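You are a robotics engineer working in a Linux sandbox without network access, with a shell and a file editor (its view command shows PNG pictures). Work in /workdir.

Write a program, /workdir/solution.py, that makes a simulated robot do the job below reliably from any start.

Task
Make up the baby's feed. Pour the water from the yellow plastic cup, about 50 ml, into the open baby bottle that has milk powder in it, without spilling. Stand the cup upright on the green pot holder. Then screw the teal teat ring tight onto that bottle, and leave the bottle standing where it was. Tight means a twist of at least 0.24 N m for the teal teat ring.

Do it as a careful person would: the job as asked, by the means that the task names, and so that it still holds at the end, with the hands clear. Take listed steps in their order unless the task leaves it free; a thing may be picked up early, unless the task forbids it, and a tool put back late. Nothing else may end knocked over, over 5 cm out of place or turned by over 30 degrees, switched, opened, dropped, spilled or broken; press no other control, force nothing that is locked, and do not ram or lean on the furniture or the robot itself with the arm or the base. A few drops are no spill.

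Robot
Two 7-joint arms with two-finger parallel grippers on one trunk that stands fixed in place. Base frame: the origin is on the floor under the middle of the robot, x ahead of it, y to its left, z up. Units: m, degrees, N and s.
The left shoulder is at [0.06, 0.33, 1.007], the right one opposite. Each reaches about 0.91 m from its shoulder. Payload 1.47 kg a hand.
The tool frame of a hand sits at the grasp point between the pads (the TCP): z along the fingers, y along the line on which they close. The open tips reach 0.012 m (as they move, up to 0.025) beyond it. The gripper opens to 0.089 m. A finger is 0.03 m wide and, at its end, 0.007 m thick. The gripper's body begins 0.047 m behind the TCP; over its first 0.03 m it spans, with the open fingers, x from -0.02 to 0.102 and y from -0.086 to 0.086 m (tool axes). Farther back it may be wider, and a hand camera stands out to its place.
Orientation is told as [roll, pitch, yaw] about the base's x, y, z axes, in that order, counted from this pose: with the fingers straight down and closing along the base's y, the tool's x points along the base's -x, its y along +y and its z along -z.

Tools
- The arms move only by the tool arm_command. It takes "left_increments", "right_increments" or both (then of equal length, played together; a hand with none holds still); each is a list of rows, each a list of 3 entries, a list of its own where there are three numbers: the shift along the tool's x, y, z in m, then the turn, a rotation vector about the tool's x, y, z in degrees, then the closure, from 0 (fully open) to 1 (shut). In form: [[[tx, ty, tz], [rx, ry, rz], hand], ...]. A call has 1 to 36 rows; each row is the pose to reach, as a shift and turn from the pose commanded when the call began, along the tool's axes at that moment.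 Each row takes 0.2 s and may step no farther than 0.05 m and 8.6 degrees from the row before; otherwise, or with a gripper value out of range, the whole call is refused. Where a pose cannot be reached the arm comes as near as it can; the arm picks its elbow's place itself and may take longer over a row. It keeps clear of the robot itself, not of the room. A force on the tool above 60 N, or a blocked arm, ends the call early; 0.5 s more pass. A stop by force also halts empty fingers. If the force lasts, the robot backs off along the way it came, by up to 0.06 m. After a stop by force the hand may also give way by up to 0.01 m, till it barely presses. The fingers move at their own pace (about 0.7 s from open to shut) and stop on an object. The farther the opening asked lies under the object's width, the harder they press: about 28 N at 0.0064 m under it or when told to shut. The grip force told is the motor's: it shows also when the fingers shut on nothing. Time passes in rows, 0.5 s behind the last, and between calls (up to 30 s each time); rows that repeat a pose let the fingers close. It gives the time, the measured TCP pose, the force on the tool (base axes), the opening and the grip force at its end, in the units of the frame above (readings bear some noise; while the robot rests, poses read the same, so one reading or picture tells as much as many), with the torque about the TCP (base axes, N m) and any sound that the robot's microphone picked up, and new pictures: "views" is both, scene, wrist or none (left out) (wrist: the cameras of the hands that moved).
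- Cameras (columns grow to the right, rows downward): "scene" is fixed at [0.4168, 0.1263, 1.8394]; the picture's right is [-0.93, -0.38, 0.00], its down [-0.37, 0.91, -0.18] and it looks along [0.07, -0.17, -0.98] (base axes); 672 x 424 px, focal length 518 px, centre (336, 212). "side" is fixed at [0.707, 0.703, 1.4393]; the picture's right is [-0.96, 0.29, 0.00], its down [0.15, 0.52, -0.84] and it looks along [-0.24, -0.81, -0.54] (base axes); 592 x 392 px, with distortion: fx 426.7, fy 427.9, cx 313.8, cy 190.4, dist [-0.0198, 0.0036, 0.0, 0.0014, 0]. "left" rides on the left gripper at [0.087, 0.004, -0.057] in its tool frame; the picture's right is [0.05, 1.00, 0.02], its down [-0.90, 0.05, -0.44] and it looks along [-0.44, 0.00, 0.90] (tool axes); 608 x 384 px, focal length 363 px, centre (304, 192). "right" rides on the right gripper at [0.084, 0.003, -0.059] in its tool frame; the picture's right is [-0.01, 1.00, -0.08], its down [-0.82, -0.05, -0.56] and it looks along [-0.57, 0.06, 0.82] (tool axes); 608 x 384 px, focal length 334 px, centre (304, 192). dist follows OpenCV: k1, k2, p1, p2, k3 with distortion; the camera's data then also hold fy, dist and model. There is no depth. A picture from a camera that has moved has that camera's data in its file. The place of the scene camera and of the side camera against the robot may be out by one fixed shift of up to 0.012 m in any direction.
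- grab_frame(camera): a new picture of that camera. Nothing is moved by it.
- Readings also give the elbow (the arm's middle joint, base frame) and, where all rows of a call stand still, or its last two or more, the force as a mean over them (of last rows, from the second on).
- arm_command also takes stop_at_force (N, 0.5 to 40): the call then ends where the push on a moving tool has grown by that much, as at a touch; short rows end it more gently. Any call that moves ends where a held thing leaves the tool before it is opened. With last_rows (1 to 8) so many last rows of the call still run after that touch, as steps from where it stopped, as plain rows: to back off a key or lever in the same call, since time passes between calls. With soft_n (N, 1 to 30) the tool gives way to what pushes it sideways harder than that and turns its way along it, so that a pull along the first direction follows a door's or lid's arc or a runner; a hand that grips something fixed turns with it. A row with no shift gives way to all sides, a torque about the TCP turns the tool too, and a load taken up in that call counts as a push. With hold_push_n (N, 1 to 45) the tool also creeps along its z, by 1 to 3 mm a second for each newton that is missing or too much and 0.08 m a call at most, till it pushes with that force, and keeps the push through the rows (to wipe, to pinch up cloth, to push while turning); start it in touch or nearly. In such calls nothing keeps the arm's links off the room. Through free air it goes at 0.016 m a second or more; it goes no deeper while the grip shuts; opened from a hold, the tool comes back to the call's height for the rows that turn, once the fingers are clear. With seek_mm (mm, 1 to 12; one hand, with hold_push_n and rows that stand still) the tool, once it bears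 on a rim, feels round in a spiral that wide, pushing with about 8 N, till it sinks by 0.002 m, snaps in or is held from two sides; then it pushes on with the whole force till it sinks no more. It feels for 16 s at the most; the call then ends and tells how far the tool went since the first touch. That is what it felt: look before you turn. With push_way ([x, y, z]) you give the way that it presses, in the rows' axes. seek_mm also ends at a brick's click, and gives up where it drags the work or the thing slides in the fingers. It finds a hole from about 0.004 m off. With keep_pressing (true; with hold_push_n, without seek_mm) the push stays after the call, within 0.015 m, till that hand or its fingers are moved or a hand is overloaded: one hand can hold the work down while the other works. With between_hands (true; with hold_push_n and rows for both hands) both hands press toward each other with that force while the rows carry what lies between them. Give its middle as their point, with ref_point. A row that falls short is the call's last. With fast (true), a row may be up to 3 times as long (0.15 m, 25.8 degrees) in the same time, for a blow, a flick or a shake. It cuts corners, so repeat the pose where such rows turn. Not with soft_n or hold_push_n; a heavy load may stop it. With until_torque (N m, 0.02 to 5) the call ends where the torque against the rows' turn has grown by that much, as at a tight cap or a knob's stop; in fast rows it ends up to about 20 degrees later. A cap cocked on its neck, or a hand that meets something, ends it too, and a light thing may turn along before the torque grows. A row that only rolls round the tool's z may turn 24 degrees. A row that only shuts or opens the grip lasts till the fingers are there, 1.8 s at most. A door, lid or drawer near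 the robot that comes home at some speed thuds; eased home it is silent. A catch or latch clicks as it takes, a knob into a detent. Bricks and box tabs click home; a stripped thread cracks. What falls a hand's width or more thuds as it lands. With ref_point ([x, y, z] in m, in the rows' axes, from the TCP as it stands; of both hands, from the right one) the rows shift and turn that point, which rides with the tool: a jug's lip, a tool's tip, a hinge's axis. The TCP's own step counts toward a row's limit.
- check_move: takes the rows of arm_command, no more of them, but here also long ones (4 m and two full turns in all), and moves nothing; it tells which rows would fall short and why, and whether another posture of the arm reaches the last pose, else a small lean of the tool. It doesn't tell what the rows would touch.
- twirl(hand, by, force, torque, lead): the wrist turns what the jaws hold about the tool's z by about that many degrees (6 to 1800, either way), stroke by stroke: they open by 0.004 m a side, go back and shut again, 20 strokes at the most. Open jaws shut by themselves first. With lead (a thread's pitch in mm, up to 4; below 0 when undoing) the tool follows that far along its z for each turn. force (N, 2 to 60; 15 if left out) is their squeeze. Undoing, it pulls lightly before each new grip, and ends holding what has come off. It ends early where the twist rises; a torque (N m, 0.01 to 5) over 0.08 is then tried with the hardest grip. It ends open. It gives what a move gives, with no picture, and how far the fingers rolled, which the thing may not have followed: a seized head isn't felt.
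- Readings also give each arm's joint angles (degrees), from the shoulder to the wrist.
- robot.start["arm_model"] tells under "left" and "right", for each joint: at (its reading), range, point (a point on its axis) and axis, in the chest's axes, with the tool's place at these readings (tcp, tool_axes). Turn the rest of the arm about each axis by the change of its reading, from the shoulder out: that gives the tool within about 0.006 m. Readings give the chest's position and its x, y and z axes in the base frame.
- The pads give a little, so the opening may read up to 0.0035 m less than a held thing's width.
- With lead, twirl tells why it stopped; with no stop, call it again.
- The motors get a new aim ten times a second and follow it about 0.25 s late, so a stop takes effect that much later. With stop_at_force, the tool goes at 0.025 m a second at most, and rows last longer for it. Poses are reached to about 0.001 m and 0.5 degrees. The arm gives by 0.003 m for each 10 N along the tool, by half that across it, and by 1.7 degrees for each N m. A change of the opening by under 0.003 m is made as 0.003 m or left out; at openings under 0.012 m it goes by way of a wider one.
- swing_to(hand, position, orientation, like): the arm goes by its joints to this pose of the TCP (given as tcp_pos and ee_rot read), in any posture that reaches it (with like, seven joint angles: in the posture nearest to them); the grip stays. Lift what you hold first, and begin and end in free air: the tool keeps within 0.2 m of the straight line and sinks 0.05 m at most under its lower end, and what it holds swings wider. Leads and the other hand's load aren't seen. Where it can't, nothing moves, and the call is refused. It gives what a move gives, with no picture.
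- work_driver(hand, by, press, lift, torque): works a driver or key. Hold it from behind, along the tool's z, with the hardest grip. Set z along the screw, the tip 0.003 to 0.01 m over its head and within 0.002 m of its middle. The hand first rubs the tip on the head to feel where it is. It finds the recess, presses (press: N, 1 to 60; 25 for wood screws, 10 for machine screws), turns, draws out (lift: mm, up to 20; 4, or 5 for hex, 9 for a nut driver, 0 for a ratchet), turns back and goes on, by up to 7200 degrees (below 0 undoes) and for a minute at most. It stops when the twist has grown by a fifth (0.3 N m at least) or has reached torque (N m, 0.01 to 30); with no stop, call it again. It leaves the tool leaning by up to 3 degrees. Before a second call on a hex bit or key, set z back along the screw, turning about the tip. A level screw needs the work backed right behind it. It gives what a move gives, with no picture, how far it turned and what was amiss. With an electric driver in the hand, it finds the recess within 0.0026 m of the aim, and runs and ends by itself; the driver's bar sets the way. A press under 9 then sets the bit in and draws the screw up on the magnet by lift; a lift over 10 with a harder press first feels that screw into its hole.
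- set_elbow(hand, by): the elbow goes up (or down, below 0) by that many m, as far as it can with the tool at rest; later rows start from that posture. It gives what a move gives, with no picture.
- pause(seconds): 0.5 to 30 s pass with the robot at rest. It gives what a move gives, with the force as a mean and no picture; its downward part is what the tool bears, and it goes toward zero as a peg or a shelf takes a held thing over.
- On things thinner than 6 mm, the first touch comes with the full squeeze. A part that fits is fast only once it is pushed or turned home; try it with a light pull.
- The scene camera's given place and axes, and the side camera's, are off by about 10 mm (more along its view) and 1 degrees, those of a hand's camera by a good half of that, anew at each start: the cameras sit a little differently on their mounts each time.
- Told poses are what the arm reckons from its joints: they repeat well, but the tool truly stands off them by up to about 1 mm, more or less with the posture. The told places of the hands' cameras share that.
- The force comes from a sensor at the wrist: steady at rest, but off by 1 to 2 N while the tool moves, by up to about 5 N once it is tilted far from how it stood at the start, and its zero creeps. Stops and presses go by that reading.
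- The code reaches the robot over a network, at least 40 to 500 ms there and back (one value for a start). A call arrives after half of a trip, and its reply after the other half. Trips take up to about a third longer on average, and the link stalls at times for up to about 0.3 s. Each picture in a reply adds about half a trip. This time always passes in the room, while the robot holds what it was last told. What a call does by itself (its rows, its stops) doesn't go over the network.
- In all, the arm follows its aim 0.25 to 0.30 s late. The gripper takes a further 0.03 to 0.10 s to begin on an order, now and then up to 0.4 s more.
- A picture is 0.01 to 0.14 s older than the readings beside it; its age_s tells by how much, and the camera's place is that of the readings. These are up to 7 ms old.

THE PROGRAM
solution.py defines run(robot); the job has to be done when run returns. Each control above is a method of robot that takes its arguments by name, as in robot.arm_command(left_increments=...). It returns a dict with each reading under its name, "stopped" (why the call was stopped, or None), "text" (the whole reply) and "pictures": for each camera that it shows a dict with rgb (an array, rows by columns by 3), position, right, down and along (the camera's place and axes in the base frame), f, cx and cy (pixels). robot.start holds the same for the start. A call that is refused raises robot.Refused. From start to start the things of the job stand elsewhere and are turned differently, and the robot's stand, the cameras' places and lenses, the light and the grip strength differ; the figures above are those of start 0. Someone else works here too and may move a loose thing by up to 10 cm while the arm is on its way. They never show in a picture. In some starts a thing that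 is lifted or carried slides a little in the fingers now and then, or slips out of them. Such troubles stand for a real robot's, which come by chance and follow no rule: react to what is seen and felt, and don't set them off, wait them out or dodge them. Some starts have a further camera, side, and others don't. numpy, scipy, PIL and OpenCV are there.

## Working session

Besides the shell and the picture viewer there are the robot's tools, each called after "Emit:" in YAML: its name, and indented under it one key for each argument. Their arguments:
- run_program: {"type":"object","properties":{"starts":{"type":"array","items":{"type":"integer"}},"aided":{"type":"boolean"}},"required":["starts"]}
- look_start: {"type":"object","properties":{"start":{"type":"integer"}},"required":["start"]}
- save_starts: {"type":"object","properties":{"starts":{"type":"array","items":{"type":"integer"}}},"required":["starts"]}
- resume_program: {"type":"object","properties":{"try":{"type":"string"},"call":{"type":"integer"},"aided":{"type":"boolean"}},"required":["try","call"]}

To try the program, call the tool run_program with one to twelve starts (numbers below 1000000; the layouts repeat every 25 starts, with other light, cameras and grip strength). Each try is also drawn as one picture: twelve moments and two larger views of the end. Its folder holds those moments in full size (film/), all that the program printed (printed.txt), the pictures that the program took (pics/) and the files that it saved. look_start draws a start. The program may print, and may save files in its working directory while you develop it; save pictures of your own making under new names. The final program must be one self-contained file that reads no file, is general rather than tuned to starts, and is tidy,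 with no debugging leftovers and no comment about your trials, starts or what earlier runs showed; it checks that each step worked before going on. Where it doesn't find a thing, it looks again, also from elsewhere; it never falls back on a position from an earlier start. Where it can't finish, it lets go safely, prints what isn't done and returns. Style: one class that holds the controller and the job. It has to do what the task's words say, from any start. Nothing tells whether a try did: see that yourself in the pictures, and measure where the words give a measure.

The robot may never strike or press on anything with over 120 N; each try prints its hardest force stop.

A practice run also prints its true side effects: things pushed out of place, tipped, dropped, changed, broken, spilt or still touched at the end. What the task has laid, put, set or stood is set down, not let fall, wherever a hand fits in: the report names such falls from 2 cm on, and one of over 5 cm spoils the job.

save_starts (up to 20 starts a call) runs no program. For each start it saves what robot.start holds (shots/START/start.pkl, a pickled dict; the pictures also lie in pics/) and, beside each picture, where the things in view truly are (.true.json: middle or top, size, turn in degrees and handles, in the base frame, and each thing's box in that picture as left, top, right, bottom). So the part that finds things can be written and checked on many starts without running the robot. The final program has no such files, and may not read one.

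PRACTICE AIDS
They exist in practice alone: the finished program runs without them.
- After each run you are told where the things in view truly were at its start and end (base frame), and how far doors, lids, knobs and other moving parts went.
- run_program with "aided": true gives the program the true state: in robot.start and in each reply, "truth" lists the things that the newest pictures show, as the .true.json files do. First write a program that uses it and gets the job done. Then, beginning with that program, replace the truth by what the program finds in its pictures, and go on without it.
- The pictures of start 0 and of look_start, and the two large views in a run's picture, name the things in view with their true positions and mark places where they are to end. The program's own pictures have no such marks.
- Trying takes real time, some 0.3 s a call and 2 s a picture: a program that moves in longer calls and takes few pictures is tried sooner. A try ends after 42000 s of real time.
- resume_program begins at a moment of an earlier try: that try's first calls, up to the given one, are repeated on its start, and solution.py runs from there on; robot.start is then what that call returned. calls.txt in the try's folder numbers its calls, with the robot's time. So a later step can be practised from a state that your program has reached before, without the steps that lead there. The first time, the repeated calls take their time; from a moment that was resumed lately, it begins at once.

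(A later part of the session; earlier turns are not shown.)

```bash
cd /workdir && cat dev/src/c_vision.py
```

```text
    # ---------------------------------------------------------------- pictures

    def look(self, camera, learn_cast=False):
        return self.view_of(camera, self.robot.grab_frame(camera=camera)["pictures"][camera], learn_cast)

    def view_of(self, camera, picture, learn_cast):
        """A picture without its colour cast, with the camera's data and a mask of what the robot leaves in sight."""
        rgb, f, cx, cy = picture["rgb"], picture["f"], picture["cx"], picture["cy"]
        if picture.get("dist") is not None:
            lens = np.array([[f, 0, cx], [0, picture.get("fy", f), cy], [0, 0, 1.0]])
            rgb = cv2.undistort(rgb, lens, np.array(picture["dist"]), None, np.array([[f, 0, cx], [0, f, cy], lens[2]]))
        rgb = rgb.astype(np.float32)
        view = {"camera": camera, "origin": np.array(picture["position"]), "f": f, "centre": np.array([cx, cy]) - 0.5,
                "axes": np.stack([picture["right"], picture["down"], picture["along"]], 1),
                "light": np.log(rgb.mean(2) + 15).astype(np.float16)}
        view["clear"] = self.not_robot(view)
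        smooth = cv2.GaussianBlur(rgb, (0, 0), 0.8) + 4
        if learn_cast:
            tints = np.log(smooth[view["clear"] > 0][::7])
            tints -= tints.mean(1, keepdims=True)
            cast = np.zeros(3)
            for radius in (0.3, 0.15, 0.1):
                cast = np.median(np.vstack([tints[np.linalg.norm(tints - cast, axis=1) < radius], cast]), 0)
            self.casts[camera].append(cast)
        smooth /= np.exp(np.median(self.casts[camera], 0))
        view["white"] = np.log(smooth.min(2) + 15).astype(np.float16)
        view["hsv"] = cv2.cvtColor(smooth, cv2.COLOR_RGB2HSV).astype(np.float16)
        return view

    def not_robot(self, view):
        clear, camera = np.ones(view["light"].shape, np.uint8), view["camera"]
        if camera in HANDS and self.holder("cup") != camera:
            pose, half = self.measured(camera), self.width(camera) / 2
            tip = 0.033 - 0.38 * half
            finger = np.array(list(itertools.product((-0.019, 0.019), (half - 0.002, half + 0.018), (-0.03, tip))))
            for side in (1, -1):
                clear *= 1 - self.covered(view, finger * [1, side, 1] @ axes_of(pose).T + pose[:3])
        if camera not in HANDS:
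            for hand in HANDS:
                centres, radii = self.body(hand, self.posture(hand), self.width(hand))
                sizes = view["f"] * radii / np.linalg.norm(centres[0] - view["origin"], axis=1)
                for (column, row), size in zip(self.project(view, centres[0]), sizes):
                    cv2.circle(clear, (int(column), int(row)), int(size) + 3, 0, -1)
        return clear

    def camera_pose(self, view, mount=None):
        correction = (mount or self.mount)[view["camera"]]
        return (view["origin"] + view["axes"] @ correction[:3],
                view["axes"] @ Rotation.from_rotvec(correction[3:]).as_matrix())

    def project(self, view, points):
        origin, axes = self.camera_pose(view)
        seen = (np.asarray(points) - origin) @ axes
        return seen[..., :2] / np.maximum(seen[..., 2:], 1e-3) * view["f"] + view["centre"]

    def back_project(self, view, pixels, level, mount=None):
        origin, axes = self.camera_pose(view, mount)
        rays = (pixels - view["centre"]) / view["f"] @ axes[:, :2].T + axes[:, 2]
        return origin + rays * (level - origin[2]) / rays[..., 2:]

    def covered(self, view, points):
        """Mask of the convex body that these points span."""
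        hull = cv2.convexHull(np.clip(self.project(view, points), -5000, 5000).round().astype(np.int32))
        return cv2.fillConvexPoly(np.zeros(view["light"].shape, np.uint8), hull, 1)

    def sample(self, view, image, points):
        """What an image of that view shows at a two-dimensional array of points; zero outside it."""
        pixels = self.project(view, points).astype(np.float32)
        return cv2.remap(image.astype(np.float32), pixels[..., 0], pixels[..., 1], cv2.INTER_LINEAR)

    def flatten(self, view, image, grid):
        """As sample, for a level grid."""
        origin, axes = self.camera_pose(view)
        plane = axes.T @ np.c_[grid[0, 1] - grid[0, 0], grid[1, 0] - grid[0, 0], grid[0, 0] - origin]
        plane[:2] = view["f"] * plane[:2] + np.outer(view["centre"], plane[2])
        return cv2.warpPerspective(np.float32(image), plane, grid.shape[1::-1],
                                   flags=cv2.INTER_LINEAR | cv2.WARP_INVERSE_MAP)

    @staticmethod
    def grid(cell, level, x_range=MAP_X, y_range=MAP_Y):
        return np.stack(np.broadcast_arrays(np.arange(*x_range, cell)[:, None], np.arange(*y_range, cell), level), -1)

    @staticmethod
    def coloured(view, name, strictness=1.0):
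        least, most, pale, deep, brightness = COLOUR[name]
        return cv2.inRange(np.float32(view["hsv"]), (least, pale * strictness, brightness), (most, deep, 999)) > 0

    def texture(self, view, grid, cell, usable):
        """The fine pattern of a view laid on a level grid, and where it is valid."""
        valid = self.flatten(view, cv2.erode(view["clear"] & usable, np.ones((7, 7))), grid) > 0.99
        light, weight = self.flatten(view, view["light"], grid) * valid, np.float32(valid)
        fine, broad = (cv2.GaussianBlur(light, (0, 0), sigma) / (cv2.GaussianBlur(weight, (0, 0), sigma) + 1e-6)
                       for sigma in (0.0012 / cell, 0.006 / cell))
        return np.tanh((fine - broad) / 0.05) * weight, valid

    # ---------------------------------------------------------------- the counter

    @staticmethod
    def peak(scores):
        """Offset of a clear correlation peak from the middle, in cells, or None."""
        row, column = np.unravel_index(scores.argmax(), scores.shape)
        if scores[row, column] < 0.55 or min(row, column) == 0 or max(row, column) == len(scores) - 1:
            return None
        near = scores[row - 1:row + 2, column - 1:column + 2]
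        slope = np.array([near[2, 1] - near[0, 1], near[1, 2] - near[1, 0]]) / 2
        mixed = (near[2, 2] + near[0, 0] - near[0, 2] - near[2, 0]) / 4
        curve = 2 * near[1, 1] * np.eye(2) - [[near[2, 1] + near[0, 1], mixed], [mixed, near[1, 2] + near[1, 0]]]
        flat, sharp = np.linalg.eigvalsh(curve)
        return np.array([row, column]) - len(scores) // 2 + np.linalg.solve(curve, slope) if flat > 0.3 * sharp else None

    def matches(self, views, cell, half, reach):
        """Pixels at which pairs of views show the same patches of the counter's pattern."""
        grid, edge, stride = self.grid(cell, self.top), half + reach, int(0.045 / cell)
        patterns, whole = [], []
        for view in views:
            pattern, valid = self.texture(view, grid, cell, view["hsv"][..., 1] < 0.22)
            patterns.append(np.uint8(128 + 127 * pattern))
            whole.append(cv2.blur(np.float32(valid), (2 * half + 1,) * 2)[edge:-edge:stride, edge:-edge:stride] > 0.97)
        for a, b in itertools.combinations(range(len(views)), 2):
            pairs = []
            for row, column in np.argwhere(whole[a] & whole[b]) * stride + edge:
                patch = patterns[a][row - half:row + half + 1, column - half:column + half + 1]
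                area = patterns[b][row - edge:row + edge + 1, column - edge:column + edge + 1]
                offset = self.peak(cv2.matchTemplate(area, patch, cv2.TM_CCOEFF_NORMED))
                if offset is not None:
                    pairs.append([grid[row, column], grid[row, column] + np.r_[offset * cell, 0]])
            if pairs:
                first, second = np.transpose(pairs, (1, 0, 2))
                yield views[a], self.project(views[a], first), views[b], self.project(views[b], second)

    def calibrate(self, views):
        """Find the counter's height and how each camera truly sits, so that all views agree on the pattern."""
        def disagreement(values, matches, spread):
            level, mount = values[0], dict(zip(CAMERAS, values[1:].reshape(3, 6)))
            gaps = [self.back_project(a, in_a, level, mount) - self.back_project(b, in_b, level, mount)
                    for a, in_a, b, in_b in matches]
            return np.r_[np.vstack(gaps)[:, :2].ravel(), values[1:] * spread / 0.02]

        for cell, half, reach, spread in ((0.003, 12, 16, 0.004), (0.0015, 16, 5, 0.0005)):
            matches = list(self.matches(views, cell, half, reach))
            if len(matches) < len(views):
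                raise RuntimeError("the views of the counter do not match")
            values = least_squares(disagreement, np.hstack([self.top] + [self.mount[camera] for camera in CAMERAS]),
                                   args=(matches, spread), loss="cauchy", f_scale=spread, max_nfev=25).x
            self.top, self.mount = values[0], dict(zip(CAMERAS, values[1:].reshape(3, 6)))

    def surface_masks(self, views, grid, cell, counter):
        """For each view, the cells of a level grid at which it shows the same pattern as the other views."""
        def blur(image, sigma=0.007):
            return cv2.GaussianBlur(image, (0, 0), sigma / cell)

        patterns, bright = np.zeros((len(views),) + grid.shape[:2], np.float16), 0
        valid, agreement = np.zeros(patterns.shape, bool), np.ones_like(patterns)
        for index, view in enumerate(views):
            pattern, valid[index] = self.texture(view, grid, cell, view["hsv"][..., 1] < (0.22 if counter else 2))
            patterns[index] = pattern / np.sqrt(blur(pattern ** 2, 0.004) + 1e-3)
            bright += valid[index] & (self.flatten(view, view["light"], grid) > np.median(view["light"]) + 0.5)
        if counter:
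            valid &= cv2.dilate(opened(bright > 0.7 * valid.sum(0), 4), disc(3)) == 0
            patterns *= valid

        def weighted(index):
            return patterns[index] * np.clip(np.float32(agreement[index]), 0.1, 1) ** 2

        for _ in range(2):
            total = sum(map(weighted, range(len(views))))
            for index, pattern in enumerate(map(np.float32, patterns)):
                rest = (total - weighted(index)) * valid[index]
                agreement[index] = blur(pattern * rest) / np.sqrt(blur(pattern ** 2) * blur(rest ** 2) + 1e-4) * valid[index]
        masks = []
        for agreed in agreement > 0.6:
            _, labels, stats, _ = cv2.connectedComponentsWithStats(opened(agreed, 3))
            large = stats[:, cv2.CC_STAT_AREA] * cell ** 2 > (0.08 if counter else 0.06) ** 2
            masks.append((large[labels] & (labels > 0)).astype(np.uint8))
        return masks

    def map_obstacles(self, views, middle):
        """Space is free where some view looks through it on the counter or on a flat thing; the rest is in the way."""
        heights, cells = np.arange(0, MAP_HEIGHT, 0.01) + 0.005, self.grid(CELL, self.top)[..., :2]
        free = np.zeros((len(heights),) + cells.shape[:2], np.uint8)
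        for level in (MAT_HEIGHT, 0):
            grid = self.grid(CELL / 2, self.top + level)
            masks = self.surface_masks(views, grid, CELL / 2, level == 0)
            for view, mask in zip(views, masks):
                if level:
                    mask |= opened(self.flatten(view, self.coloured(view, "mat") * view["clear"], grid) > 0.5, 4)
                origin = self.camera_pose(view)[0]
                for index in np.flatnonzero(heights > level):
                    stretch = (origin[2] - self.top - level) / (origin[2] - self.top - heights[index])
                    at = ((origin[:2] + (cells - origin[:2]) * stretch - cells[0, 0]) * 2 / CELL).astype(np.float32)
                    free[index] |= cv2.remap(mask, at[..., 1], at[..., 0], cv2.INTER_NEAREST)
        labels, _ = ndimage.label(np.any(masks, 0)[::2, ::2] & (distance(cells, middle) < 0.55))
        bare = cells[labels == 1 + np.argmax(np.bincount(labels.ravel())[1:])]
        normals = along(np.arange(-70, 70, 0.5))[:, :2]
        depths = normals @ bare.T
        edges = np.percentile(depths, 0.3, axis=1)
        front = np.argmax((depths < edges[:, None] + 0.02).sum(1))
        self.from_edge = cells @ normals[front] - edges[front]

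        for name in OUTLINE.keys() & self.place.keys():
            free[:, distance(cells, self.place[name]) < OUTLINE[name][1][0] + 0.022] = 1
        self.distances = np.ones((len(heights) + 12,) + cells.shape[:2], np.float32)
        support = (self.from_edge > 0.03).astype(np.uint8)
        for index in range(len(heights)):
            support = opened(support & (free[index] == 0) & (self.from_edge > 0), 1)
            aside = cv2.distanceTransform(1 - support, cv2.DIST_L2, cv2.DIST_MASK_PRECISE) * CELL
            for layer, gaps in enumerate(self.distances):
                np.minimum(gaps, np.hypot(aside, 0.01 * max(0, layer - index - 1)), out=gaps)
            support = cv2.dilate(support, disc(1))

    # ---------------------------------------------------------------- finding things

    def votes(self, views, images, grid):
        """Mean of one image per view over the views that show each point of a grid."""
        clear = [self.flatten(view, view["clear"], grid) for view in views]
        total = sum(self.flatten(view, image, grid) * weight for view, image, weight in zip(views, images, clear))
        return total / (sum(clear) + 0.05 * len(views))

    @staticmethod
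    def summits(scores, grid, gap, least):
        """The points of a grid with the highest scores, no two within a gap of so many cells."""
        while scores.max() > least:
            row, column = np.unravel_index(scores.argmax(), scores.shape)
            yield grid[row, column].copy()
            cv2.circle(scores, (int(column), int(row)), gap, 0, -1)

    def marks(self, views, name, level, count):
        """The places at which the views best agree on a patch of the thing's colour and size."""
        heights, inner, outer = MARK[name]
        core, gap = disc(round(inner / CELL)), round(outer / CELL)
        surround = disc(gap + 3) - np.pad(disc(gap), 3)
        masks = [self.coloured(view, name) for view in views]
        layers = [self.votes(views, masks, self.grid(CELL, level + height)) for height in heights]
        scores = np.min([cv2.filter2D(votes, -1, core / core.sum()) - cv2.filter2D(votes, -1, surround / surround.sum())
                         for votes in layers], 0)
        return itertools.islice(self.summits(scores, self.grid(CELL, level), gap, 0.22), count)

    def lip_marks(self, views, count):
        """The places over which the views best agree on a thin, pale circle like the open bottle's lip."""
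        cell = CELL / 3
        grid = self.grid(cell, self.top + LIP_HEIGHT)
        ridges = []
        for view in views:
            white = np.float32(view["white"])
            ridges.append(np.float16(np.tanh((white - cv2.medianBlur(np.uint8(40 * white), 11) / 40) / 0.3)))
        radius = round((LIP_INSIDE + LIP_OUTSIDE) / 2 / cell)
        inside, lip, outside = (cv2.circle(np.zeros((2 * radius + 7,) * 2), (radius + 3,) * 2, radius + more, 1)
                                for more in (-3, 0, 3))
        scores = cv2.filter2D(self.votes(views, ridges, grid), -1,
                              lip / lip.sum() - (inside / inside.sum() + outside / outside.sum()) / 2)
        return [top - LIP_HEIGHT * UP for top in itertools.islice(self.summits(scores, grid, 2 * radius, 0.05), count)]

    @staticmethod
    def circles(outline, foot=0.0, axis=UP, count=72):
        """Points on a body of revolution that stands on a foot, along an axis."""
        first = np.cross(axis, np.eye(3)[np.argmin(np.abs(axis))])
        first /= np.linalg.norm(first)
        spokes = along(np.arange(count) * 360 / count) @ [first, np.cross(axis, first), axis]
        return np.vstack([radius * spokes + height * axis for radius, height in outline]) + foot

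    def edge_pixels(self, view, name, foot, axis, slack):
        """Pixels on the outer edge of the thing's colour near where it is expected, except where it is cut off."""
        (low_radius, low), *_, (high_radius, high) = PAINTED[name]
        widened = ((low_radius + slack, low - slack), (high_radius + slack, high + slack))
        region = self.covered(view, self.circles(widened, foot, axis)) * view["clear"]
        if name == "ring":
            region *= 1 - self.covered(view, self.circles(TEAT, foot, axis))
        chroma = np.float32(view["hsv"][..., 1]) * view["hsv"][..., 2] * region * self.coloured(view, name, 0.72)
        patch = opened(chroma > np.maximum(0.45 * cv2.dilate(chroma, disc(3)), 0.08 * chroma.max()), 2)
        if patch.sum() < max(60, 0.1 * region.sum()):
            return np.zeros((0, 2))
        pixels = np.vstack(cv2.findContours(patch, cv2.RETR_EXTERNAL, cv2.CHAIN_APPROX_NONE)[0])[:, 0]
        columns, rows = pixels.T
        down, right = np.gradient(cv2.GaussianBlur(patch.astype(np.float32), (0, 0), 1.5))
        spokes = pixels - self.project(view, foot + high * axis / 2)
        outer = right[rows, columns] * spokes[:, 0] + down[rows, columns] * spokes[:, 1] < -0.1 * np.hypot(*spokes.T)
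        pixels = pixels[outer & (cv2.erode(region, disc(3), borderValue=0)[rows, columns] > 0)]
        return pixels[::max(3, len(pixels) // 80)]

    def fit_outline(self, views, name, stance, priors):
        """Values for which the foot and axis stance(values) give the thing's outline in the views, or None.

        Also gives how many edge pixels bear them out.
        """
        def outside(values):
            points = self.circles(PAINTED[name], *stance(values))
            return np.hstack([(pixels @ ways - (self.project(view, points) @ ways).max(0)).max(1) / tolerance
                              for view, pixels, tolerance in zip(views, edges, tolerances) if len(pixels)])

        def misfit(values, scale):
            gaps = outside(values) / scale
            return np.r_[gaps / np.sqrt(1 + gaps ** 2 / 4), values / priors]

        def narrowing(values, scales):
            for scale in scales:
                fit = least_squares(misfit, values, args=(scale,), x_scale=priors, max_nfev=25, ftol=1e-5)
                values = fit.x
            return fit

        ways, values = along(np.arange(0, 360, 3.0))[:, :2].T, np.zeros(len(priors))
        tolerances = [0.5 + 0.0004 * view["f"] / np.linalg.norm(stance(values)[0] - view["origin"]) for view in views]
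        for slack, schedules in ((0.015, ((1,), (8, 3, 1))), (0.006, ((1,),))):
            edges = [self.edge_pixels(view, name, *stance(values), slack) for view in views]
            if sum(map(len, edges)) < 15:
                return None, 0
            values = min((narrowing(values, scales) for scales in schedules), key=lambda fit: fit.cost).x
        on_outline = np.abs(outside(values)) < 2
        self.quality = on_outline.mean()
        return (values, on_outline.sum()) if on_outline.mean() > LEAST_FIT[name] else (None, 0)

    def fit_standing(self, views, name, near, axis=UP):
        shift, _ = self.fit_outline(views, name, lambda values: (near + values, axis), np.array([0.05, 0.05, 0.0005]))
        return None if shift is None else near + np.r_[shift[:2], 0]

    def find_ring(self, views):
        """The foot of the loose ring, which may also lie on its side or on something, or None. Sets its axis."""
        def stance(values):
            axis = Rotation.from_rotvec(values[3:]).apply(guess)
            return middle + values[:3] - 0.009 * axis, axis

        sideways = along(np.arange(0, 360, 15)) * np.sin(RING_LYING) + UP * np.cos(RING_LYING)
        teats = [(view["white"] > np.median(view["white"]) + 0.3) & ~self.coloured(view, "ring") for view in views]
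        fits = []
        for near in self.marks(views, "ring", self.top + 0.008, 3):
            reaches = near + 0.016 * UP + sideways[:, None] * [[0.016], [0.022], [0.028]]
            teat = sideways[sum(self.sample(view, mask, reaches).sum(1) for view, mask in zip(views, teats)).argmax()]
            for middle, guess in ((near, UP), (near + MAT_HEIGHT * UP, UP), (near + 0.016 * UP, teat)):
                values, support = self.fit_outline(views, "ring", stance, np.array([0.05, 0.05, 0.01, 0.3, 0.3, 0.3]))
                if support:
                    foot, axis = stance(values)
                    at_rest = abs(values[2]) < 0.006 and abs(axis[2] - guess[2]) < 0.1
                    fits.append((support * (1 + at_rest), foot, axis))
        self.score = [(int(s), int(np.degrees(np.arccos(a[2]))), round((p[2] - self.top) * 1e3)) for s, p, a in fits]
        _, foot, axis = max(fits, key=lambda fit: fit[0], default=(0, None, UP))
        self.ring_axis = UP if axis[2] > 0.93 else axis
        if foot is not None and self.ring_axis is UP and foot[2] < self.top + 0.008:
            return self.fit_standing(views, "ring", np.r_[foot[:2], self.top])
        return foot

    def lip_scores(self, views, feet):
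        """How well the views show the white lip of a bottle that stands on each of these feet."""
        total, count = 0, 0.05 * len(views)
        for view in views:
            rings = [feet[:, None] + self.circles([(radius, LIP_HEIGHT)], count=24)
                     for radius in (LIP_INSIDE - 0.002, (LIP_INSIDE + LIP_OUTSIDE) / 2, LIP_OUTSIDE + 0.002)]
            inside, lip, outside = (self.sample(view, view["white"], ring) for ring in rings)
            clear = self.sample(view, cv2.erode(view["clear"], disc(5), borderValue=0), rings[1])
            total += (clear * (np.tanh((lip - inside) / 0.3) + np.tanh((lip - outside) / 0.3)) / 2).mean(1)
            count += clear.mean(1)
        return total / np.maximum(count, 0.8)

    def fit_bottle(self, views, near, reach=0.02):
        """The open bottle's place within reach of a guess, and its score."""
        for cell, reach in ((0.001, reach), (0.0002, 0.002)):
            feet = (near + self.grid(cell, 0, (-reach, reach), (-reach, reach))).reshape(-1, 3)
            scores = self.lip_scores(views, feet)
            near = feet[scores > scores.max() - 0.002].mean(0) if cell < 0.001 else feet[scores.argmax()]
        self.quality = scores.max()
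        return near, scores.max()

    def likeliest_bottle(self, views, guesses, reach):
        """The open bottle's place near one of the guesses, or None. Few views have to show it the more clearly."""
        fits = [self.fit_bottle(views, near, reach) for near in guesses]
        return max(fits + [(None, 0.28 + 0.18 / np.sqrt(len(views)))], key=lambda fit: fit[1])[0]

    def fit_mat(self, views):
        """The middle of the square pot holder's top, or None."""
        grid = self.grid(CELL / 2, self.top + MAT_HEIGHT)
        green = opened(self.votes(views, [self.coloured(view, "mat") for view in views], grid) > 0.35, 5)
        outlines = cv2.findContours(green, cv2.RETR_EXTERNAL, cv2.CHAIN_APPROX_SIMPLE)[0]
        if not outlines:
            return None
        (column, row), sides, _ = cv2.minAreaRect(max(outlines, key=cv2.contourArea))
        square = min(sides) * CELL / 2 > 0.12 and max(sides) < 1.15 * min(sides)
        return grid[0, 0] + np.array([row, column, 0]) * CELL / 2 if square else None

    def ring_height(self):
        """Where the foot of a ring on the bottle is, over the bottle's foot."""
        return RING_HOME if self.tight else max(RING_HOME, RING_SEATED - THREAD_LEAD * self.ring_turn / 360)

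    def fit_capped(self, views, near):
        """The place, near a guess, of a bottle with the ring on its neck, or None."""
        foot = near + self.ring_height() * UP
        shift, _ = self.fit_outline(views, "ring", lambda values: (foot + values, UP), np.array([0.05, 0.05, 0.002]))
        return None if shift is None else near + np.r_[shift[:2], 0]

    def find_capped(self, views):
        fits = (self.fit_capped(views, np.r_[near[:2], self.top])
                for near in self.marks(views, "ring", self.top + self.ring_height(), 3))
        return next((place for place in fits if place is not None), None)

    def refit(self, views, name, near):
        """Where the views show a thing standing close to a place, or None."""
        if name == "mat":
            return self.fit_mat(views)
        if name != "bottle":
            return self.fit_standing(views, name, near, self.ring_axis if name == "ring" else UP)
        if self.capped:
            return self.fit_capped(views, near)
        return self.likeliest_bottle(views, [near], 0.02)

    def over_mat(self, place, reach=0.09):
        return "mat" in self.place and distance(place, self.place["mat"]) < reach

    def find(self, views, name):
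        """Where the views show a thing standing, or None."""
        if name == "mat":
            return self.fit_mat(views)
        if name == "jar":
            return next(self.marks(views, name, self.top, 1), None)
        if name == "bottle" and self.capped:
            return self.find_capped(views)
        if name == "ring":
            return self.place["bottle"] + self.ring_height() * UP if self.capped else self.find_ring(views)
        if name == "bottle":
            return self.likeliest_bottle(views, self.lip_marks(views, 5), 0.006)
        fits = (self.fit_standing(views, name, near + MAT_HEIGHT * UP * self.over_mat(near))
                for near in self.marks(views, name, self.top, 3))
        return next((place for place in fits if place is not None), None)
```

```bash
cd /workdir && cat dev/src/d_motion.py
```

```text
    # ---------------------------------------------------------------- motion

    def follow(self, hand, poses, **options):
        """Run poses as rows. True if a stop that the options ask for ended them; any other stop is an error."""
        for first in range(0, len(poses), MOST_ROWS):
            chunk, start = np.array(poses[first:first + MOST_ROWS]), self.aim[hand]
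            shifts = (chunk[:, :3] - start[:3]) @ axes_of(start)
            turns = Rotation.from_matrix(axes_of(start).T @ axes_of(chunk)).as_rotvec(degrees=True)
            rows = [[shift, turn, 1 - self.opening[hand] / OPEN] for shift, turn in zip(shifts.tolist(), turns.tolist())]
            self.readings = self.robot.arm_command(**{hand + "_increments": rows}, **options)
            stopped = self.readings["stopped"]
            short = np.linalg.norm(self.measured(hand)[:3] - chunk[-1, :3]) > 0.01
            self.aim[hand] = self.measured(hand, chunk[-1]) if stopped or short else chunk[-1]
            self.check_load(hand)
            if stopped and options:
                return True
            if stopped or short:
                raise RuntimeError(f"the {hand} arm did not get there: {stopped or 'it fell short'}")
        return False

    def move(self, hand, waypoints, speed=0.2, spin=35, **options):
        """Go straight from waypoint to waypoint, easing in and out."""
        start, poses = self.aim[hand].copy(), []
        start[3] = waypoints[0][3] + wrap(start[3] - waypoints[0][3])
        for end in waypoints:
            change = end - start
            seconds = 1.5 * max(np.linalg.norm(change[:3]) / speed, np.abs(change[3:]).sum() / spin)
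            count = int(np.ceil(seconds / ROW_SECONDS))
            poses += [start + change * share ** 2 * (3 - 2 * share) for share in np.linspace(0, 1, count + 1)[1:]]
            start = end
        return self.follow(hand, poses, **options)

    def grip(self, hand, opening):
        self.opening[hand] = opening
        self.follow(hand, [self.aim[hand]])

    def squeeze(self, hand, name):
        self.grip(hand, GRIP_WIDTH[name] - SQUEEZE)
        if not self.gripping(hand, name):
            self.readings = self.robot.pause(seconds=0.7)
        if not self.gripping(hand, name):
            raise RuntimeError(f"the {hand} fingers closed to {self.width(hand):.3f} m, which is not the {name}")

    def gripping(self, hand, name):
        return GRIP_RANGE[name][0] < self.width(hand) < GRIP_RANGE[name][1]

    def check_load(self, hand):
        """A load that has slid to a narrower part is still held; it is lost only if the fingers meet nothing."""
        if hand in self.held and not self.gripping(hand, self.held[hand].name):
            self.readings = self.robot.pause(seconds=0.7)
            if self.width(hand) < self.opening[hand] + 0.001:
                self.astride[hand] = self.held.pop(hand).name
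                raise RuntimeError(f"the {self.astride[hand]} slipped out of the {hand} hand")

    def touch_down(self, hand, level, early=0.006, beyond=0.025):
        """Lower the TCP till it bears on something at about that level. An early touch has to repeat itself."""
        last = np.inf
        for _ in range(4):
            lowest = shifted(self.aim[hand], (level - beyond - self.aim[hand][2]) * UP)
            count = int((self.aim[hand][2] - lowest[2]) / 0.002) + 1
            if not self.follow(hand, np.linspace(self.aim[hand], lowest, count + 1)[1:], stop_at_force=TOUCH_FORCE):
                raise RuntimeError(f"the {hand} hand felt nothing under its load")
            if self.aim[hand][2] < level + early or last - self.aim[hand][2] < 0.0015:
                return
            last = self.aim[hand][2]

    def swing(self, hand, posture, stride=80):
        """Go to a posture by the joints, in stages short enough to keep the arm on that very way."""
        start = self.posture(hand)
        count = int(np.ceil(np.degrees(np.abs(posture - start).max()) / stride - 0.01))
        for stage in np.linspace(start, posture, count + 1)[1:]:
            (tcp,), (tool,), _, _ = self.forward(hand, stage)
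            angles = Rotation.from_matrix(tool @ FINGERS_DOWN).as_euler("xyz", degrees=True)
            self.readings = self.robot.swing_to(hand=hand, position=tcp.tolist(), orientation=angles.tolist(),
                                                like=np.degrees(stage).tolist())
            self.aim[hand] = self.measured(hand) if self.readings["stopped"] else pose_of(tcp, tool)
            if self.readings["stopped"]:
                raise RuntimeError(f"the {hand} arm was stopped: {self.readings['stopped']}")

    def routes(self, hand, goal):
        """Clear ways for an empty hand to a posture, straight or through raised postures, best first."""
        ends = np.array([self.posture(hand), goal])
        bearings = INWARD[hand] * np.radians(self.polar(hand, self.forward(hand, ends)[2][:, 4])[0])
        leaving, arriving = ([np.r_[bearing, lean, 0, PARKED[3], wrist] for lean in (PARKED[1], 0)
                              for wrist in (*ends[:, 4:], PARKED[4:])] + [end + lift for lift in LIFTS]
                             for end, bearing in zip(ends, bearings))
        vias = [()] + [(via,) for via in leaving + arriving] + list(itertools.product(leaving, arriving))
        costs = []
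        for via in vias:
            stops = np.array([ends[0], *via, goal])
            postures = np.linspace(stops[:-1], stops[1:], 25).reshape(-1, 7)
            gaps = self.clearance(hand, postures, OPEN)
            rising = self.forward(hand, postures)[1][:, 2, 2].max()
            cost = np.abs(np.diff(stops, axis=0)).max(1).sum() + 0.3 * len(via) + 20 * max(0, rising)
            clear = gaps.min() >= min(0.03, gaps[0] - 0.003, gaps[-1] - 0.003)
            costs.append(cost + 100 * max(0, 0.07 - gaps.min()) if clear else np.inf)
        return self.ranked(np.array(costs), via=vias)

    def travel(self, hand, goal):
        for stride in (80, 50, 35):
            routes = self.routes(hand, goal)
            if not routes:
                self.move(hand, [shifted(self.aim[hand], 0.04 * UP)])
                continue
            try:
                for posture in [*routes[0].via, goal]:
                    self.swing(hand, posture, stride)
            except self.robot.Refused:
                continue
            if np.degrees(np.abs(self.posture(hand) - goal).max()) < 25:
                return
        raise RuntimeError(f"the {hand} arm found no clear way")
```

```bash
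cd /workdir && head -c 29000 dev/src/e_job.py
```

```text
    # ---------------------------------------------------------------- looking

    def sweep(self, hand, middle, offset):
        """Pictures of the counter round the work from one hand, taken high over it."""
        views, inward = [], INWARD[hand]
        toward = min(inward * self.polar(hand, middle)[0], 48) + offset
        for bearing, reach, height, turn, dip in SURVEY:
            bearing += toward
            x, y, _ = self.shoulder(hand) + reach * along(inward * bearing)
            pose = np.array([x, y, height, inward * (bearing + turn), 0, dip])
            try:
                self.swing(hand, self.inverse(hand, np.radians([bearing, 0, 0, 90, 0, 60, -turn]), pose, 30)[0][0], 180)
            except self.robot.Refused:
                continue
            views.append(self.look(hand, learn_cast=True))
        self.swing(hand, PARKED, 180)
        return views

    def survey(self):
        """With both hands empty, find the things and the obstacles; each time from somewhat other places."""
        for hand in HANDS:
            self.swing(hand, PARKED, 180)
        views = [self.look("scene", learn_cast=True)]
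        seen = [self.fit_mat(views), *self.marks(views, "ring", self.top, 1)]
        seen = [place for place in seen if place is not None] or [np.array([np.mean(MAP_X), 0, 0])]
        offset = self.random.uniform(-12, 4) if self.surveys else 0
        self.surveys += 1
        for hand in HANDS:
            views += self.sweep(hand, np.mean(seen, 0), offset)
        self.calibrate(views)
        self.capped = self.tight or self.poured and self.find_capped(views) is not None
        self.ring_turn *= self.capped
        needed, self.place = {"mat", "cup", "bottle"} | (set() if self.tight else {"ring"}), {}
        for name in ("mat", "cup", "bottle", "jar") + (() if self.tight else ("ring",)):
            place = self.find(views, name)
            if place is not None:
                self.place[name] = place
        self.map_obstacles(views, np.mean(seen, 0))
        if needed - self.place.keys():
            raise RuntimeError("not seen standing: " + ", ".join(sorted(needed - self.place.keys())))
        if not self.bottle_shifted:
            self.home = self.place["bottle"]

    def check(self, views, name, tolerance=0.012):
        """Take over where fresh views show a thing, unless it has gone from its place."""
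        place = self.refit(views, name, self.place[name])
        if place is None or distance(place, self.place[name]) > tolerance:
            raise RuntimeError(f"the {name} is not where it was expected")
        self.place[name] = place

    def ways_to_watch(self, hand, target):
        """Postures from which this hand's camera sees a point past the other arm."""
        other = OTHER[hand]
        bearing = self.polar(hand, target)[0]
        options = np.array(list(itertools.product(range(-60, 61, 20), (40, 55, 70), (0.3, 0.4, 0.5, 0.65))))
        eyes = np.array([target - far * axes_of([0, 0, 0, bearing + turn, 0, slope])[:, 2]
                         for turn, slope, far in options])
        poses = np.c_[eyes, bearing + options[:, 0], np.zeros(len(eyes)), options[:, 1] - 22]
        poses[:, :3] -= axes_of(poses) @ CAMERA_ON_HAND
        seeds = [[INWARD[hand] * self.polar(hand, eye)[0], 0, 0, 100, 0, 30, 0] for eye in eyes]
        postures, costs = self.trace(hand, self.inverse(hand, np.radians(seeds), poses, 25)[0], poses[:, None], OPEN)
        costs[self.clearance(hand, postures, OPEN) < 0.06] = np.inf
        sight = np.linspace(target, eyes, 30)[2:]
        centres, radii = self.body(other, self.posture(other), self.width(other), self.held.get(other))
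        gaps = (cdist(sight.reshape(-1, 3), centres[0]) - radii).min(1).reshape(sight.shape[:2]).min(0)
        costs += 100 * np.maximum(0, 0.04 - gaps) + 3 * options[:, 2]
        costs += 0.2 * (postures[:, [2, 4, 6]] ** 2).sum(1) + 3 * np.maximum(0, -postures[:, 5])
        return self.ranked(costs, posture=postures)

    def watch(self, hand, name):
        """Find a thing again with the free hand and the scene camera. True if it is still at its place."""
        before, views = self.place[name], [self.look("scene")]
        place = None
        for way in self.ways_to_watch(hand, before + (name == "bottle") * LIP_HEIGHT * UP)[:12:4]:
            self.travel(hand, way.posture)
            views.append(self.look(hand))
            place = self.refit(views, name, before)
            place = self.find(views, name) if place is None else place
            if place is not None:
                break
        self.travel(hand, PARKED)
        if place is None:
            raise RuntimeError(f"the {name} is out of sight")
        self.place[name] = place
        return distance(place, before) < 0.01

    def measure_cup(self, hand):
        """See how the cup sits in the fingers. Gives the view."""
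        load, view = self.held[hand], self.look(hand)
        pivot = load.foot @ upright(load.dip)

        def stance(values):
            axis = upright(load.dip + values[3])
            return load.foot + pivot * (axis - upright(load.dip)) + values[:3], axis

        self.update_load(hand, view, stance, (0.01, 0.001, 0.01, 5))
        return view

    def water_share(self, hand):
        """See how the cup sits in the fingers. Gives the share of its inside that water turns from yellow to grey."""
        view, load, pose = self.measure_cup(hand), self.held[hand], self.measured(hand)
        radius, height = OUTLINE["cup"][1]
        mouth = self.circles([(0.85 * radius, height)], foot_of(pose, load), axes_of(pose) @ upright(load.dip))
        inside = self.covered(view, mouth) > 0
        saturation = np.float32(view["hsv"][..., 1])
        return opened(inside & (saturation < 0.7 * np.percentile(saturation[inside], 70)), 6).sum() / inside.sum()

    def measure_ring(self, hand):
        """See how the ring sits in the fingers. Gives the view."""
        load, view = self.held[hand], self.look(hand)
        self.update_load(hand, view, lambda values: (load.foot + values[:3], upright(load.dip + values[3])),
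                         (0.004, 0.001, 0.003, 3))
        if abs(load.dip - 90) < 3:
            load.dip = 90
        return view

    def update_load(self, hand, view, stance, priors):
        """Fit how the load sits; once it has clearly slid, without holding it to where it sat before."""
        def in_room(values):
            foot, axis = stance(values)
            return pose[:3] + axes_of(pose) @ foot, axes_of(pose) @ axis

        load, pose = self.held[hand], self.measured(hand)
        for freedom in (1, 3, 3):
            values, _ = self.fit_outline([view], load.name, in_room, np.multiply(priors, (freedom, 1, freedom, 1)))
            if values is None:
                raise RuntimeError(f"the {load.name} is not seen in the {hand} hand")
            load.foot, load.dip = stance(values)[0], load.dip + values[3]
            if np.linalg.norm(values[:3]) < 0.002:
                break

    # ---------------------------------------------------------------- handling

    @staticmethod
    def first(ways, purpose):
        if not ways or ways[0] is None:
            raise RuntimeError("there is no clear way to " + purpose)
        return ways[0]

    def state(self, hand):
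        """Pose, posture and load of a hand that carries something, as plans begin with them."""
        pose, bearing = self.aim[hand].copy(), self.polar(hand, self.aim[hand])[0]
        pose[3] = bearing + wrap(pose[3] - bearing)
        return pose, self.posture(hand), self.held[hand]

    def grasp(self, way):
        hand, name = way.hand, way.load.name
        self.travel(hand, way.entry)
        self.grip(hand, APPROACH_OPENING[name])
        if np.isinf(self.trace(hand, self.posture(hand), [way.path], self.opening[hand], ignore=[name])[1][0]):
            raise RuntimeError(f"the {hand} arm cannot go on to the {name} from this posture")
        (hover, back, end), planned, views = way.path, self.place[name], []
        for waypoints in ([hover, (hover + back) / 2], [back]):
            self.move(hand, waypoints)
            views.append(self.look(hand))
            self.check(views[-1:], name)
        self.check(views, name)
        end = shifted(end, self.place[name] - planned)
        self.astride[hand] = name
        if self.move(hand, self.retreat(hand, end)[1::-1], 0.06, stop_at_force=8):
            raise RuntimeError(f"the {hand} hand touched something on its way to the {name}")
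        self.squeeze(hand, name)

    def pick(self, way):
        self.grasp(way)
        del self.astride[way.hand]
        self.held[way.hand] = way.load
        self.bottle_shifted |= way.load.name == "bottle"
        if way.load.name == "ring":
            self.ring_axis, self.capped = UP, False

    def release(self, hand):
        """Open the fingers and draw them back. Gives a view of what they let go, taken on the way out."""
        self.grip(hand, APPROACH_OPENING[self.astride[hand]])
        _, back, hover = self.retreat(hand, self.aim[hand])
        self.move(hand, [back], 0.08)
        del self.astride[hand]
        view = self.look(hand)
        self.move(hand, [hover])
        return view

    def carry(self, hand, path):
        self.move(hand, path, 0.15, 30)

    def bring_over(self, hand, foot):
        name = self.held[hand].name
        path = self.first(self.ways_to_stand(hand, *self.state(hand), foot), f"put the {name} down").path
        self.carry(hand, path)
        if name == "bottle":
            self.bottle_turn += path[-1, 3] - path[0, 3]

    def set_down(self, hand, foot):
        """Lower the load on a place under it, let go, and see that it stands there."""
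        load = self.held[hand]
        if load.name == "cup":
            self.measure_cup(hand)
        end = standing_pose(load, foot, self.aim[hand][3])
        self.move(hand, [shifted(end, 0.025 * UP)], 0.1)
        self.touch_down(hand, end[2])
        self.astride[hand], self.place[load.name] = self.held.pop(hand).name, foot
        self.check([self.release(hand)], load.name, 0.025)

    def shift(self, name, foot):
        way = self.first([self.plan_shift(name, foot)], "move the " + name)
        self.pick(way)
        self.bring_over(way.hand, foot)
        self.set_down(way.hand, foot)
        self.travel(way.hand, PARKED)

    def clear_hands(self):
        """Put down what is carried, let go of what is held, and park the arms."""
        for hand in sorted(HANDS, key=lambda hand: -self.aim[hand][2]):
            if hand in self.held:
                self.put_aside(hand)
            elif hand in self.astride:
                self.release(hand)
            elif self.aim[hand][2] < self.top + HOVER - 0.01:
                self.move(hand, self.retreat(hand, shifted(self.aim[hand], STAND_OFF * axes_of(self.aim[hand])[:, 2]))[2:])
            self.travel(hand, PARKED)

    def put_aside(self, hand):
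        load = self.held[hand]
        spots = [self.place["mat"]] if load.name == "cup" and self.poured else []
        for spot in itertools.chain(spots, itertools.islice(self.free_spots(load.name), 12)):
            if self.ways_to_stand(hand, *self.state(hand), spot):
                self.bring_over(hand, spot)
                return self.set_down(hand, spot)
        raise RuntimeError(f"there is no place to put the {load.name}")

    # ---------------------------------------------------------------- the job

    def make_handy(self, pouring, capping):
        """Bring the bottle to where the hands can work on it, unless they can where it is. True if they now can."""
        def cost_at(spot):
            cup = self.place["mat" if pouring else "cup"]
            cost = self.cost_if(self.plan_capping, bottle=spot, cup=cup) if capping else 0
            return cost + (self.cost_if(self.plan_pouring, bottle=spot) if pouring and np.isfinite(cost) else 0)

        cost_now = cost_at(self.place["bottle"])
        spot = self.handier_spot("bottle", cost_at, cost_now)
        if spot is not None:
            self.shift("bottle", spot)
        return spot is not None or np.isfinite(cost_now)

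    def bring_near(self, name):
        """Stand a thing upright on a free and handy spot. If the bottle is in the way, that is shifted first."""
        def cost_at(bottle):
            spot = self.first([spot for spot in self.free_spots(name) if distance(spot, bottle) > 0.12], "make room")
            return self.cost_if(lambda: self.plan_shift(name, spot), bottle=bottle)

        spot = self.handier_spot(name, lambda spot: 0, np.inf)
        if spot is None:
            self.shift("bottle", self.first([self.handier_spot("bottle", cost_at, np.inf)], "get at the " + name))
            spot = self.handier_spot(name, lambda spot: 0, np.inf)
        self.shift(name, self.first([spot], "move the " + name))

    def pour(self):
        if not self.make_handy(True, True) and not self.make_handy(True, False):
            self.bring_near("cup")
            self.make_handy(True, False)
        grasp = self.first([self.plan_pouring()], "pour")
        hand = grasp.hand
        self.pick(grasp)
        for _ in range(3):
            way = self.first(self.ways_to_pour(hand, *self.state(hand)), "pour")
            self.carry(hand, way.path)
            if self.watch(OTHER[hand], "bottle"):
                return self.empty_cup(hand, way.option)
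        raise RuntimeError("the bottle does not stay at its place")

    def tilt_to(self, hand, option, tilt, rate):
        """Tilt the cup about its lip, evenly at so many degrees a second but for the first and the last rows."""
        load, now = self.held[hand], abs(self.aim[hand][4])
        self.move(hand, [self.pouring_pose(load, *option, now)], 0.04, 10)
        ramp = np.array([0.15, 0.5, 0.85])
        shares = np.cumsum(np.r_[ramp, np.ones(max(0, round(abs(tilt - now) / rate / ROW_SECONDS) - 3)), ramp[::-1]])
        self.follow(hand, [self.pouring_pose(load, *option, now + (tilt - now) * share) for share in shares / shares[-1]])

    def empty_cup(self, hand, option):
        """Aim the lip while the water still stays in, then pour in one even stream."""
        try:
            self.measure_cup(hand)
            self.tilt_to(hand, option, 45, 12)
            self.measure_cup(hand)
            self.tilt_to(hand, option, FLOW_TILT, 6)
            before = self.water_share(hand)
            self.tilt_to(hand, option, FULL_TILT, POURING_RATE)
            self.readings = self.robot.pause(seconds=3)
            self.tilt_to(hand, option, FLOW_TILT, 20)
            after = self.water_share(hand)
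            self.poured = after < max(0.03, before / 2)
        finally:
            if hand in self.held:
                self.tilt_to(hand, option, 0, 20)
        self.measure_cup(hand)
        if not self.poured:
            raise RuntimeError("water is left in the cup")

    def stand_cup(self):
        if not self.holder("cup"):
            self.pick(self.first([self.plan_shift("cup", self.place["mat"])], "move the cup"))
        hand = self.holder("cup")
        for _ in range(3):
            self.bring_over(hand, self.place["mat"])
            if self.watch(OTHER[hand], "mat"):
                break
        self.set_down(hand, self.place["mat"])
        self.travel(hand, PARKED)

    def cap(self):
        if not self.capped and (self.ring_axis is not UP or not self.make_handy(False, True)):
            self.bring_near("ring")
            self.make_handy(False, True)
        hold = self.first([self.plan_capping()], "screw the ring on")
        holder, hand, heading = hold.hand, OTHER[hold.hand], hold.path[-1, 3]
        self.grasp(hold)
        grasp = self.first(self.ways_to_fetch_ring(hand, heading), "fetch the ring")
        if self.ring_turn > 0:
            self.grasp(grasp)
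        else:
            self.pick(grasp)
            self.carry(hand, self.first(self.ways_to_cap(hand, *self.state(hand), heading), "bring the ring").path)
            heading = self.aim[hand][3]
            self.seat(hand)
        self.screw(hand, heading)
        self.release(hand)
        self.travel(hand, PARKED)
        self.check([self.release(holder)], "bottle")
        self.travel(holder, PARKED)

    def find_neck(self, hand, heading):
        """The held bottle's foot in all three axes, from its lip as both hands' cameras show it past the ring."""
        load, near = self.held[hand], self.place["bottle"]
        self.measure_ring(hand)
        self.move(hand, [standing_pose(load, near + RING_HOVER * UP, heading)], 0.05)
        views = [self.look(side) for side in HANDS]
        for view in views:
            view["clear"] *= 1 - self.covered(view, self.circles(PAINTED["ring"], foot_of(self.aim[hand], load)))
        fits = [self.fit_bottle(views, near + rise * UP, 0.005) for rise in np.linspace(-0.002, 0.003, 11)]
        return max(fits + [(near, 0.45)], key=lambda fit: fit[1])[0]

    def seat(self, hand):
        """Lower the ring over the neck till it rests on the thread, feeling for it where it lands on the lip."""
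        def height():
            return foot_of(self.aim[hand], load)[2] - self.top

        load, heading = self.held[hand], self.aim[hand][3]
        foot = self.find_neck(hand, heading)
        for offset in (0, -0.003, 0.003):
            over = standing_pose(load, foot + offset * along(heading) + (LIP_HEIGHT + 0.012) * UP, heading)
            self.move(hand, [over], 0.05)
            self.touch_down(hand, over[2] - 0.012, beyond=0.016)
            touched = height()
            if touched > RING_SEATED + 0.0035:
                self.follow(hand, [self.aim[hand]] * 3, hold_push_n=TOUCH_FORCE, seek_mm=5)
                self.aim[hand] = self.measured(hand)
            sunk = touched - height() > 0.005
            self.measure_ring(hand)
            if height() < RING_SEATED + 0.0045 + 0.003 * sunk and abs(load.dip - over[5]) < 6:
                self.place["ring"] = np.r_[(foot_of(self.aim[hand], load) + foot)[:2] / 2, self.top + height()]
                self.astride[hand], self.capped = self.held.pop(hand).name, True
                return
            self.move(hand, [shifted(self.aim[hand], 0.02 * UP)], 0.05)
            self.measure_ring(hand)
        raise RuntimeError("the ring does not go down over the neck")

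    def twist(self, hand):
        self.readings = self.robot.pause(seconds=0.5)
        return self.readings[hand + "_ft_torque"][2]

    def regrip_ring(self, hand, heading):
        """Let the ring go, turn the hand to a heading and take the ring again. Gives the twist read without it."""
        self.grip(hand, RING_LOOSE)
        self.move(hand, [np.r_[self.place["ring"] + STROKE_HEIGHT * UP, heading, 0, 90]], spin=40)
        slack = self.twist(hand)
        self.squeeze(hand, "ring")
        return slack

    def turn_ring(self, hand, angle, step, **options):
        """Turn the ring down its thread, or up by an angle below zero. True if it resisted as the options ask."""
        start = self.aim[hand]
        sinking = THREAD_LEAD / 360 * (angle < 0 or self.place["ring"][2] > self.top + RING_HOME)
        end = start - angle * np.array([0, 0, sinking, 1, 0, 0])
        resisted = self.follow(hand, np.linspace(start, end, round(abs(angle) / step) + 1)[1:], **options)
        turned = wrap(start[3] - self.aim[hand][3])
        self.ring_turn += turned
        self.place["ring"] = self.place["ring"] - turned * sinking * UP
        return resisted

    def screw(self, hand, heading):
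        """Turn the ring down, stroke by stroke, till it resists with the wanted twist."""
        straining = 0
        while not self.tight:
            if self.ring_turn > MOST_TURN:
                raise RuntimeError("the ring does not come tight")
            slack, stroke_end = self.regrip_ring(hand, heading + STROKE / 2), self.ring_turn + STROKE
            resisted = self.turn_ring(hand, STROKE, 5, until_torque=LEAST_TORQUE)
            while resisted and self.ring_turn < stroke_end + 3 and not self.tight:
                self.turn_ring(hand, 3, 1.5)
                twist = self.twist(hand) - slack
                straining = straining + 3 if twist > LEAST_TORQUE else 0
                if twist > TIGHT_TORQUE and self.ring_turn < LEAST_TURN:
                    self.unscrew(hand, heading)
                    raise RuntimeError("the ring jammed high on the thread")
                self.tight = self.ring_turn >= LEAST_TURN and (twist > TIGHT_TORQUE or straining > 30)
        del self.place["ring"]

    def unscrew(self, hand, heading):
        while self.ring_turn > 0:
            self.regrip_ring(hand, heading - STROKE / 2)
            self.turn_ring(hand, -STROKE, 5)
        self.ring_turn = 0.0

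    def cup_on_mat(self):
        return not self.holder("cup") and distance(self.place["cup"], self.place["mat"]) < 0.04

    def work(self):
        """Do, in order, the steps that are still open."""
        self.survey()
        if not self.poured:
            self.pour()
        if not self.cup_on_mat():
            self.cup_stood = False
            self.stand_cup()
        self.cup_stood = True
        if not self.tight:
            self.cap()
        self.return_bottle()

    def return_bottle(self):
        for _ in range(3):
            if not self.bottle_shifted or distance(self.place["bottle"], self.home) < 0.01:
                self.bottle_shifted = False
                return
            self.shift("bottle", self.home)
        raise RuntimeError("the bottle is not back at its place")

    def succeeds(self, step):
        try:
            step()
        except (RuntimeError, ValueError, LookupError, self.robot.Refused) as trouble:
            print("Trouble:", trouble)
            return False
        return True

    def run(self):
        for step in [self.work] * ATTEMPTS + [self.return_bottle]:
            if self.succeeds(step):
                break
            if self.distances is not None and not any(self.succeeds(self.clear_hands) for _ in range(ATTEMPTS)):
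                break
        steps = {"pouring the water": self.poured, "standing the cup on the pot holder": self.cup_stood,
                 "screwing the ring tight": self.tight, "putting the bottle back": not self.bottle_shifted,
                 "letting go": not self.held and not self.astride}
        undone = [step for step, done in steps.items() if not done]
        print("Not done: " + ", ".join(undone) if undone else "The feed is made up.")


def run(robot):
    FeedMaker(robot).run()
```

```bash
cd /workdir && tail -c +29001 dev/src/e_job.py; cat dev/recorder.py
```

```text
import pickle, traceback, time, functools
np.set_printoptions(precision=1, suppress=True, linewidth=250)
NAMES={'cup':'plastic cup','bottle':'baby bottle','ring':'teal teat ring','jar':'milk powder jar','mat':'pot holder'}
class Spy:
    def __init__(s,robot): s.robot=robot; s.start=robot.start; s.Refused=robot.Refused; s.T={}; s.shots=[]; s.last=robot.start; s.out=open('log.txt','w'); s.raw=open('raw.txt','w')
    def log(s,*a): print('%.0f'%s.last['time_s'],*a,file=s.out,flush=True); print('#',*a,file=s.raw)
    def __getattr__(s,n):
        def call(**k):
            try: r=getattr(s.robot,n)(**k)
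            except s.Refused as e: s.log('REFUSED',n,e,k.get('hand'),np.array(k.get('like',[])),s.last.get(str(k.get('hand'))+'_joint angles')); raise
            s.n=getattr(s,'count',0)+1; s.count=s.n
            for t in r.get('truth') or []: s.T[t['name']]=t
            if n=='grab_frame':
                p=dict(r['pictures'][k['camera']]); p.update(cam=k['camera'],truth=r.get('truth'),read={a:b for a,b in s.last.items() if a not in('pictures','truth','text','arm_model')},tag=[x.name for x in traceback.extract_stack() if x.name not in('call','look','w','run','work','<listcomp>','<module>')][-3:]); s.shots.append(p)
            else:
                s.last=r; h=k.get('hand') or next((a.split('_')[0] for a in k if a.endswith('increments')),s.h); s.h=h
                print(s.n,r['time_s'],n[:5],h[0],*[r[h+x] for x in('_tcp_pos','_ee_rot','_force','_ft_torque','_grip_width','_grasp_force')],np.array(r[h+'_joint angles']).astype(int),r['stopped'] or '',file=s.raw,flush=True)
                extra={a:b for a,b in r.items() if not a.startswith(('left','right','chest','text','truth','pictures','time_s','stopped'))}
                if extra: s.log('EXTRA',extra)
                if n=='swing_to' and np.abs(np.array(k['like'])-r[h+'_joint angles']).max()>15: s.log('SWING OFF',h,np.array(k['like']),r[h+'_joint angles'])
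            return r
        return call
    count=0; h='left'
def run(robot):
    global ATTEMPTS; ATTEMPTS=4
    spy=Spy(robot); f=FeedMaker(spy); f.quality=0; t0=time.time()
    def err(n,p): return None if p is None or NAMES[n] not in spy.T else (p[:2]-spy.T[NAMES[n]]['centre'][:2])*1e3
    def hook(name,after=None,before=None):
        g=getattr(f,name)
        def w(*a,**k):
            if before: spy.log(name,'call',spy.count,'pic',len(spy.shots),*before(*a))
            r=g(*a,**k)
            if after and not (name=='find' and r is not None): spy.log(' ',name,*after(r,*a))
            return r
        setattr(f,name,w)
    def mapped(r,*a):
        if f.surveys==1:
            pickle.dump((f.top,f.mount),open('cal.pkl','wb')); pickle.dump((f.place,f.distances.astype(np.float16),f.from_edge),open('map.pkl','wb')); pickle.dump((spy.T,{k:v for k,v in robot.start.items() if k!='pictures'}),open('truth.pkl','wb'))
        return ['top %.4f'%f.top,spy.T and spy.T['milk powder jar']['foot_top_z'][0],*[x for n,p in f.place.items() for x in(n,(p[:2]*1e3).astype(int),err(n,p))]]
    def loaded(r,h,*a):
        L=f.held[h]; P=f.measured(h); t=spy.T.get(NAMES[L.name]); ax=axes_of(P)@upright(L.dip)
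        return [L.name,L.foot*1e3,'dip%.1f q%.1f w%.1f'%(L.dip,f.quality,f.width(h)*1e3)]+([] if not t else ['err',(foot_of(P,L)+ax*t['size'][2]/2-t['centre'])*1e3,'tilt %.1f/%s'%(np.degrees(np.arccos(ax[2])),t['tilt'])])
    hook('map_obstacles',mapped); hook('update_load',loaded)
    hook('refit',lambda r,v,n,near:[n,'pic',len(spy.shots)-1,None if r is None else (r-near)[:2]*1e3,'err',err(n,r),'q%.2f'%f.quality])
    hook('grasp',lambda r,w:['w%.1f'%(f.width(w.hand)*1e3)],lambda w:[w.load.name,w.hand,'%.1f'%w.cost,w.path[-1,3:],np.degrees(w.posture).astype(int)])
    hook('shift',None,lambda n,p,*a:[n,p*1e3]); hook('empty_cup',None,lambda h,o:[np.array(o)*[1,1,100]]); hook('seat',None,lambda *a:[])
    hook('touch_down',lambda r,h,z,*a:['%.1f'%((f.aim[h][2]-z)*1e3)]); hook('screw',lambda r,*a:[f.readings[spy.h+'_ft_torque'],'%.0f'%f.ring_turn],lambda *a:[])
    hook('water_share',lambda r,h:['%.2f'%r]); hook('clear_hands',None,lambda:[]); hook('find',lambda r,v,n:[n,None] if r is None else [n])
    if 'experiment' in globals(): experiment(f,spy)
    try: f.run()
    except StopAsyncIteration: print('experiment over')
    finally:
        spy.log('end real %.0f'%(time.time()-t0)); pickle.dump(spy.shots,open('shots.pkl','wb'))
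```

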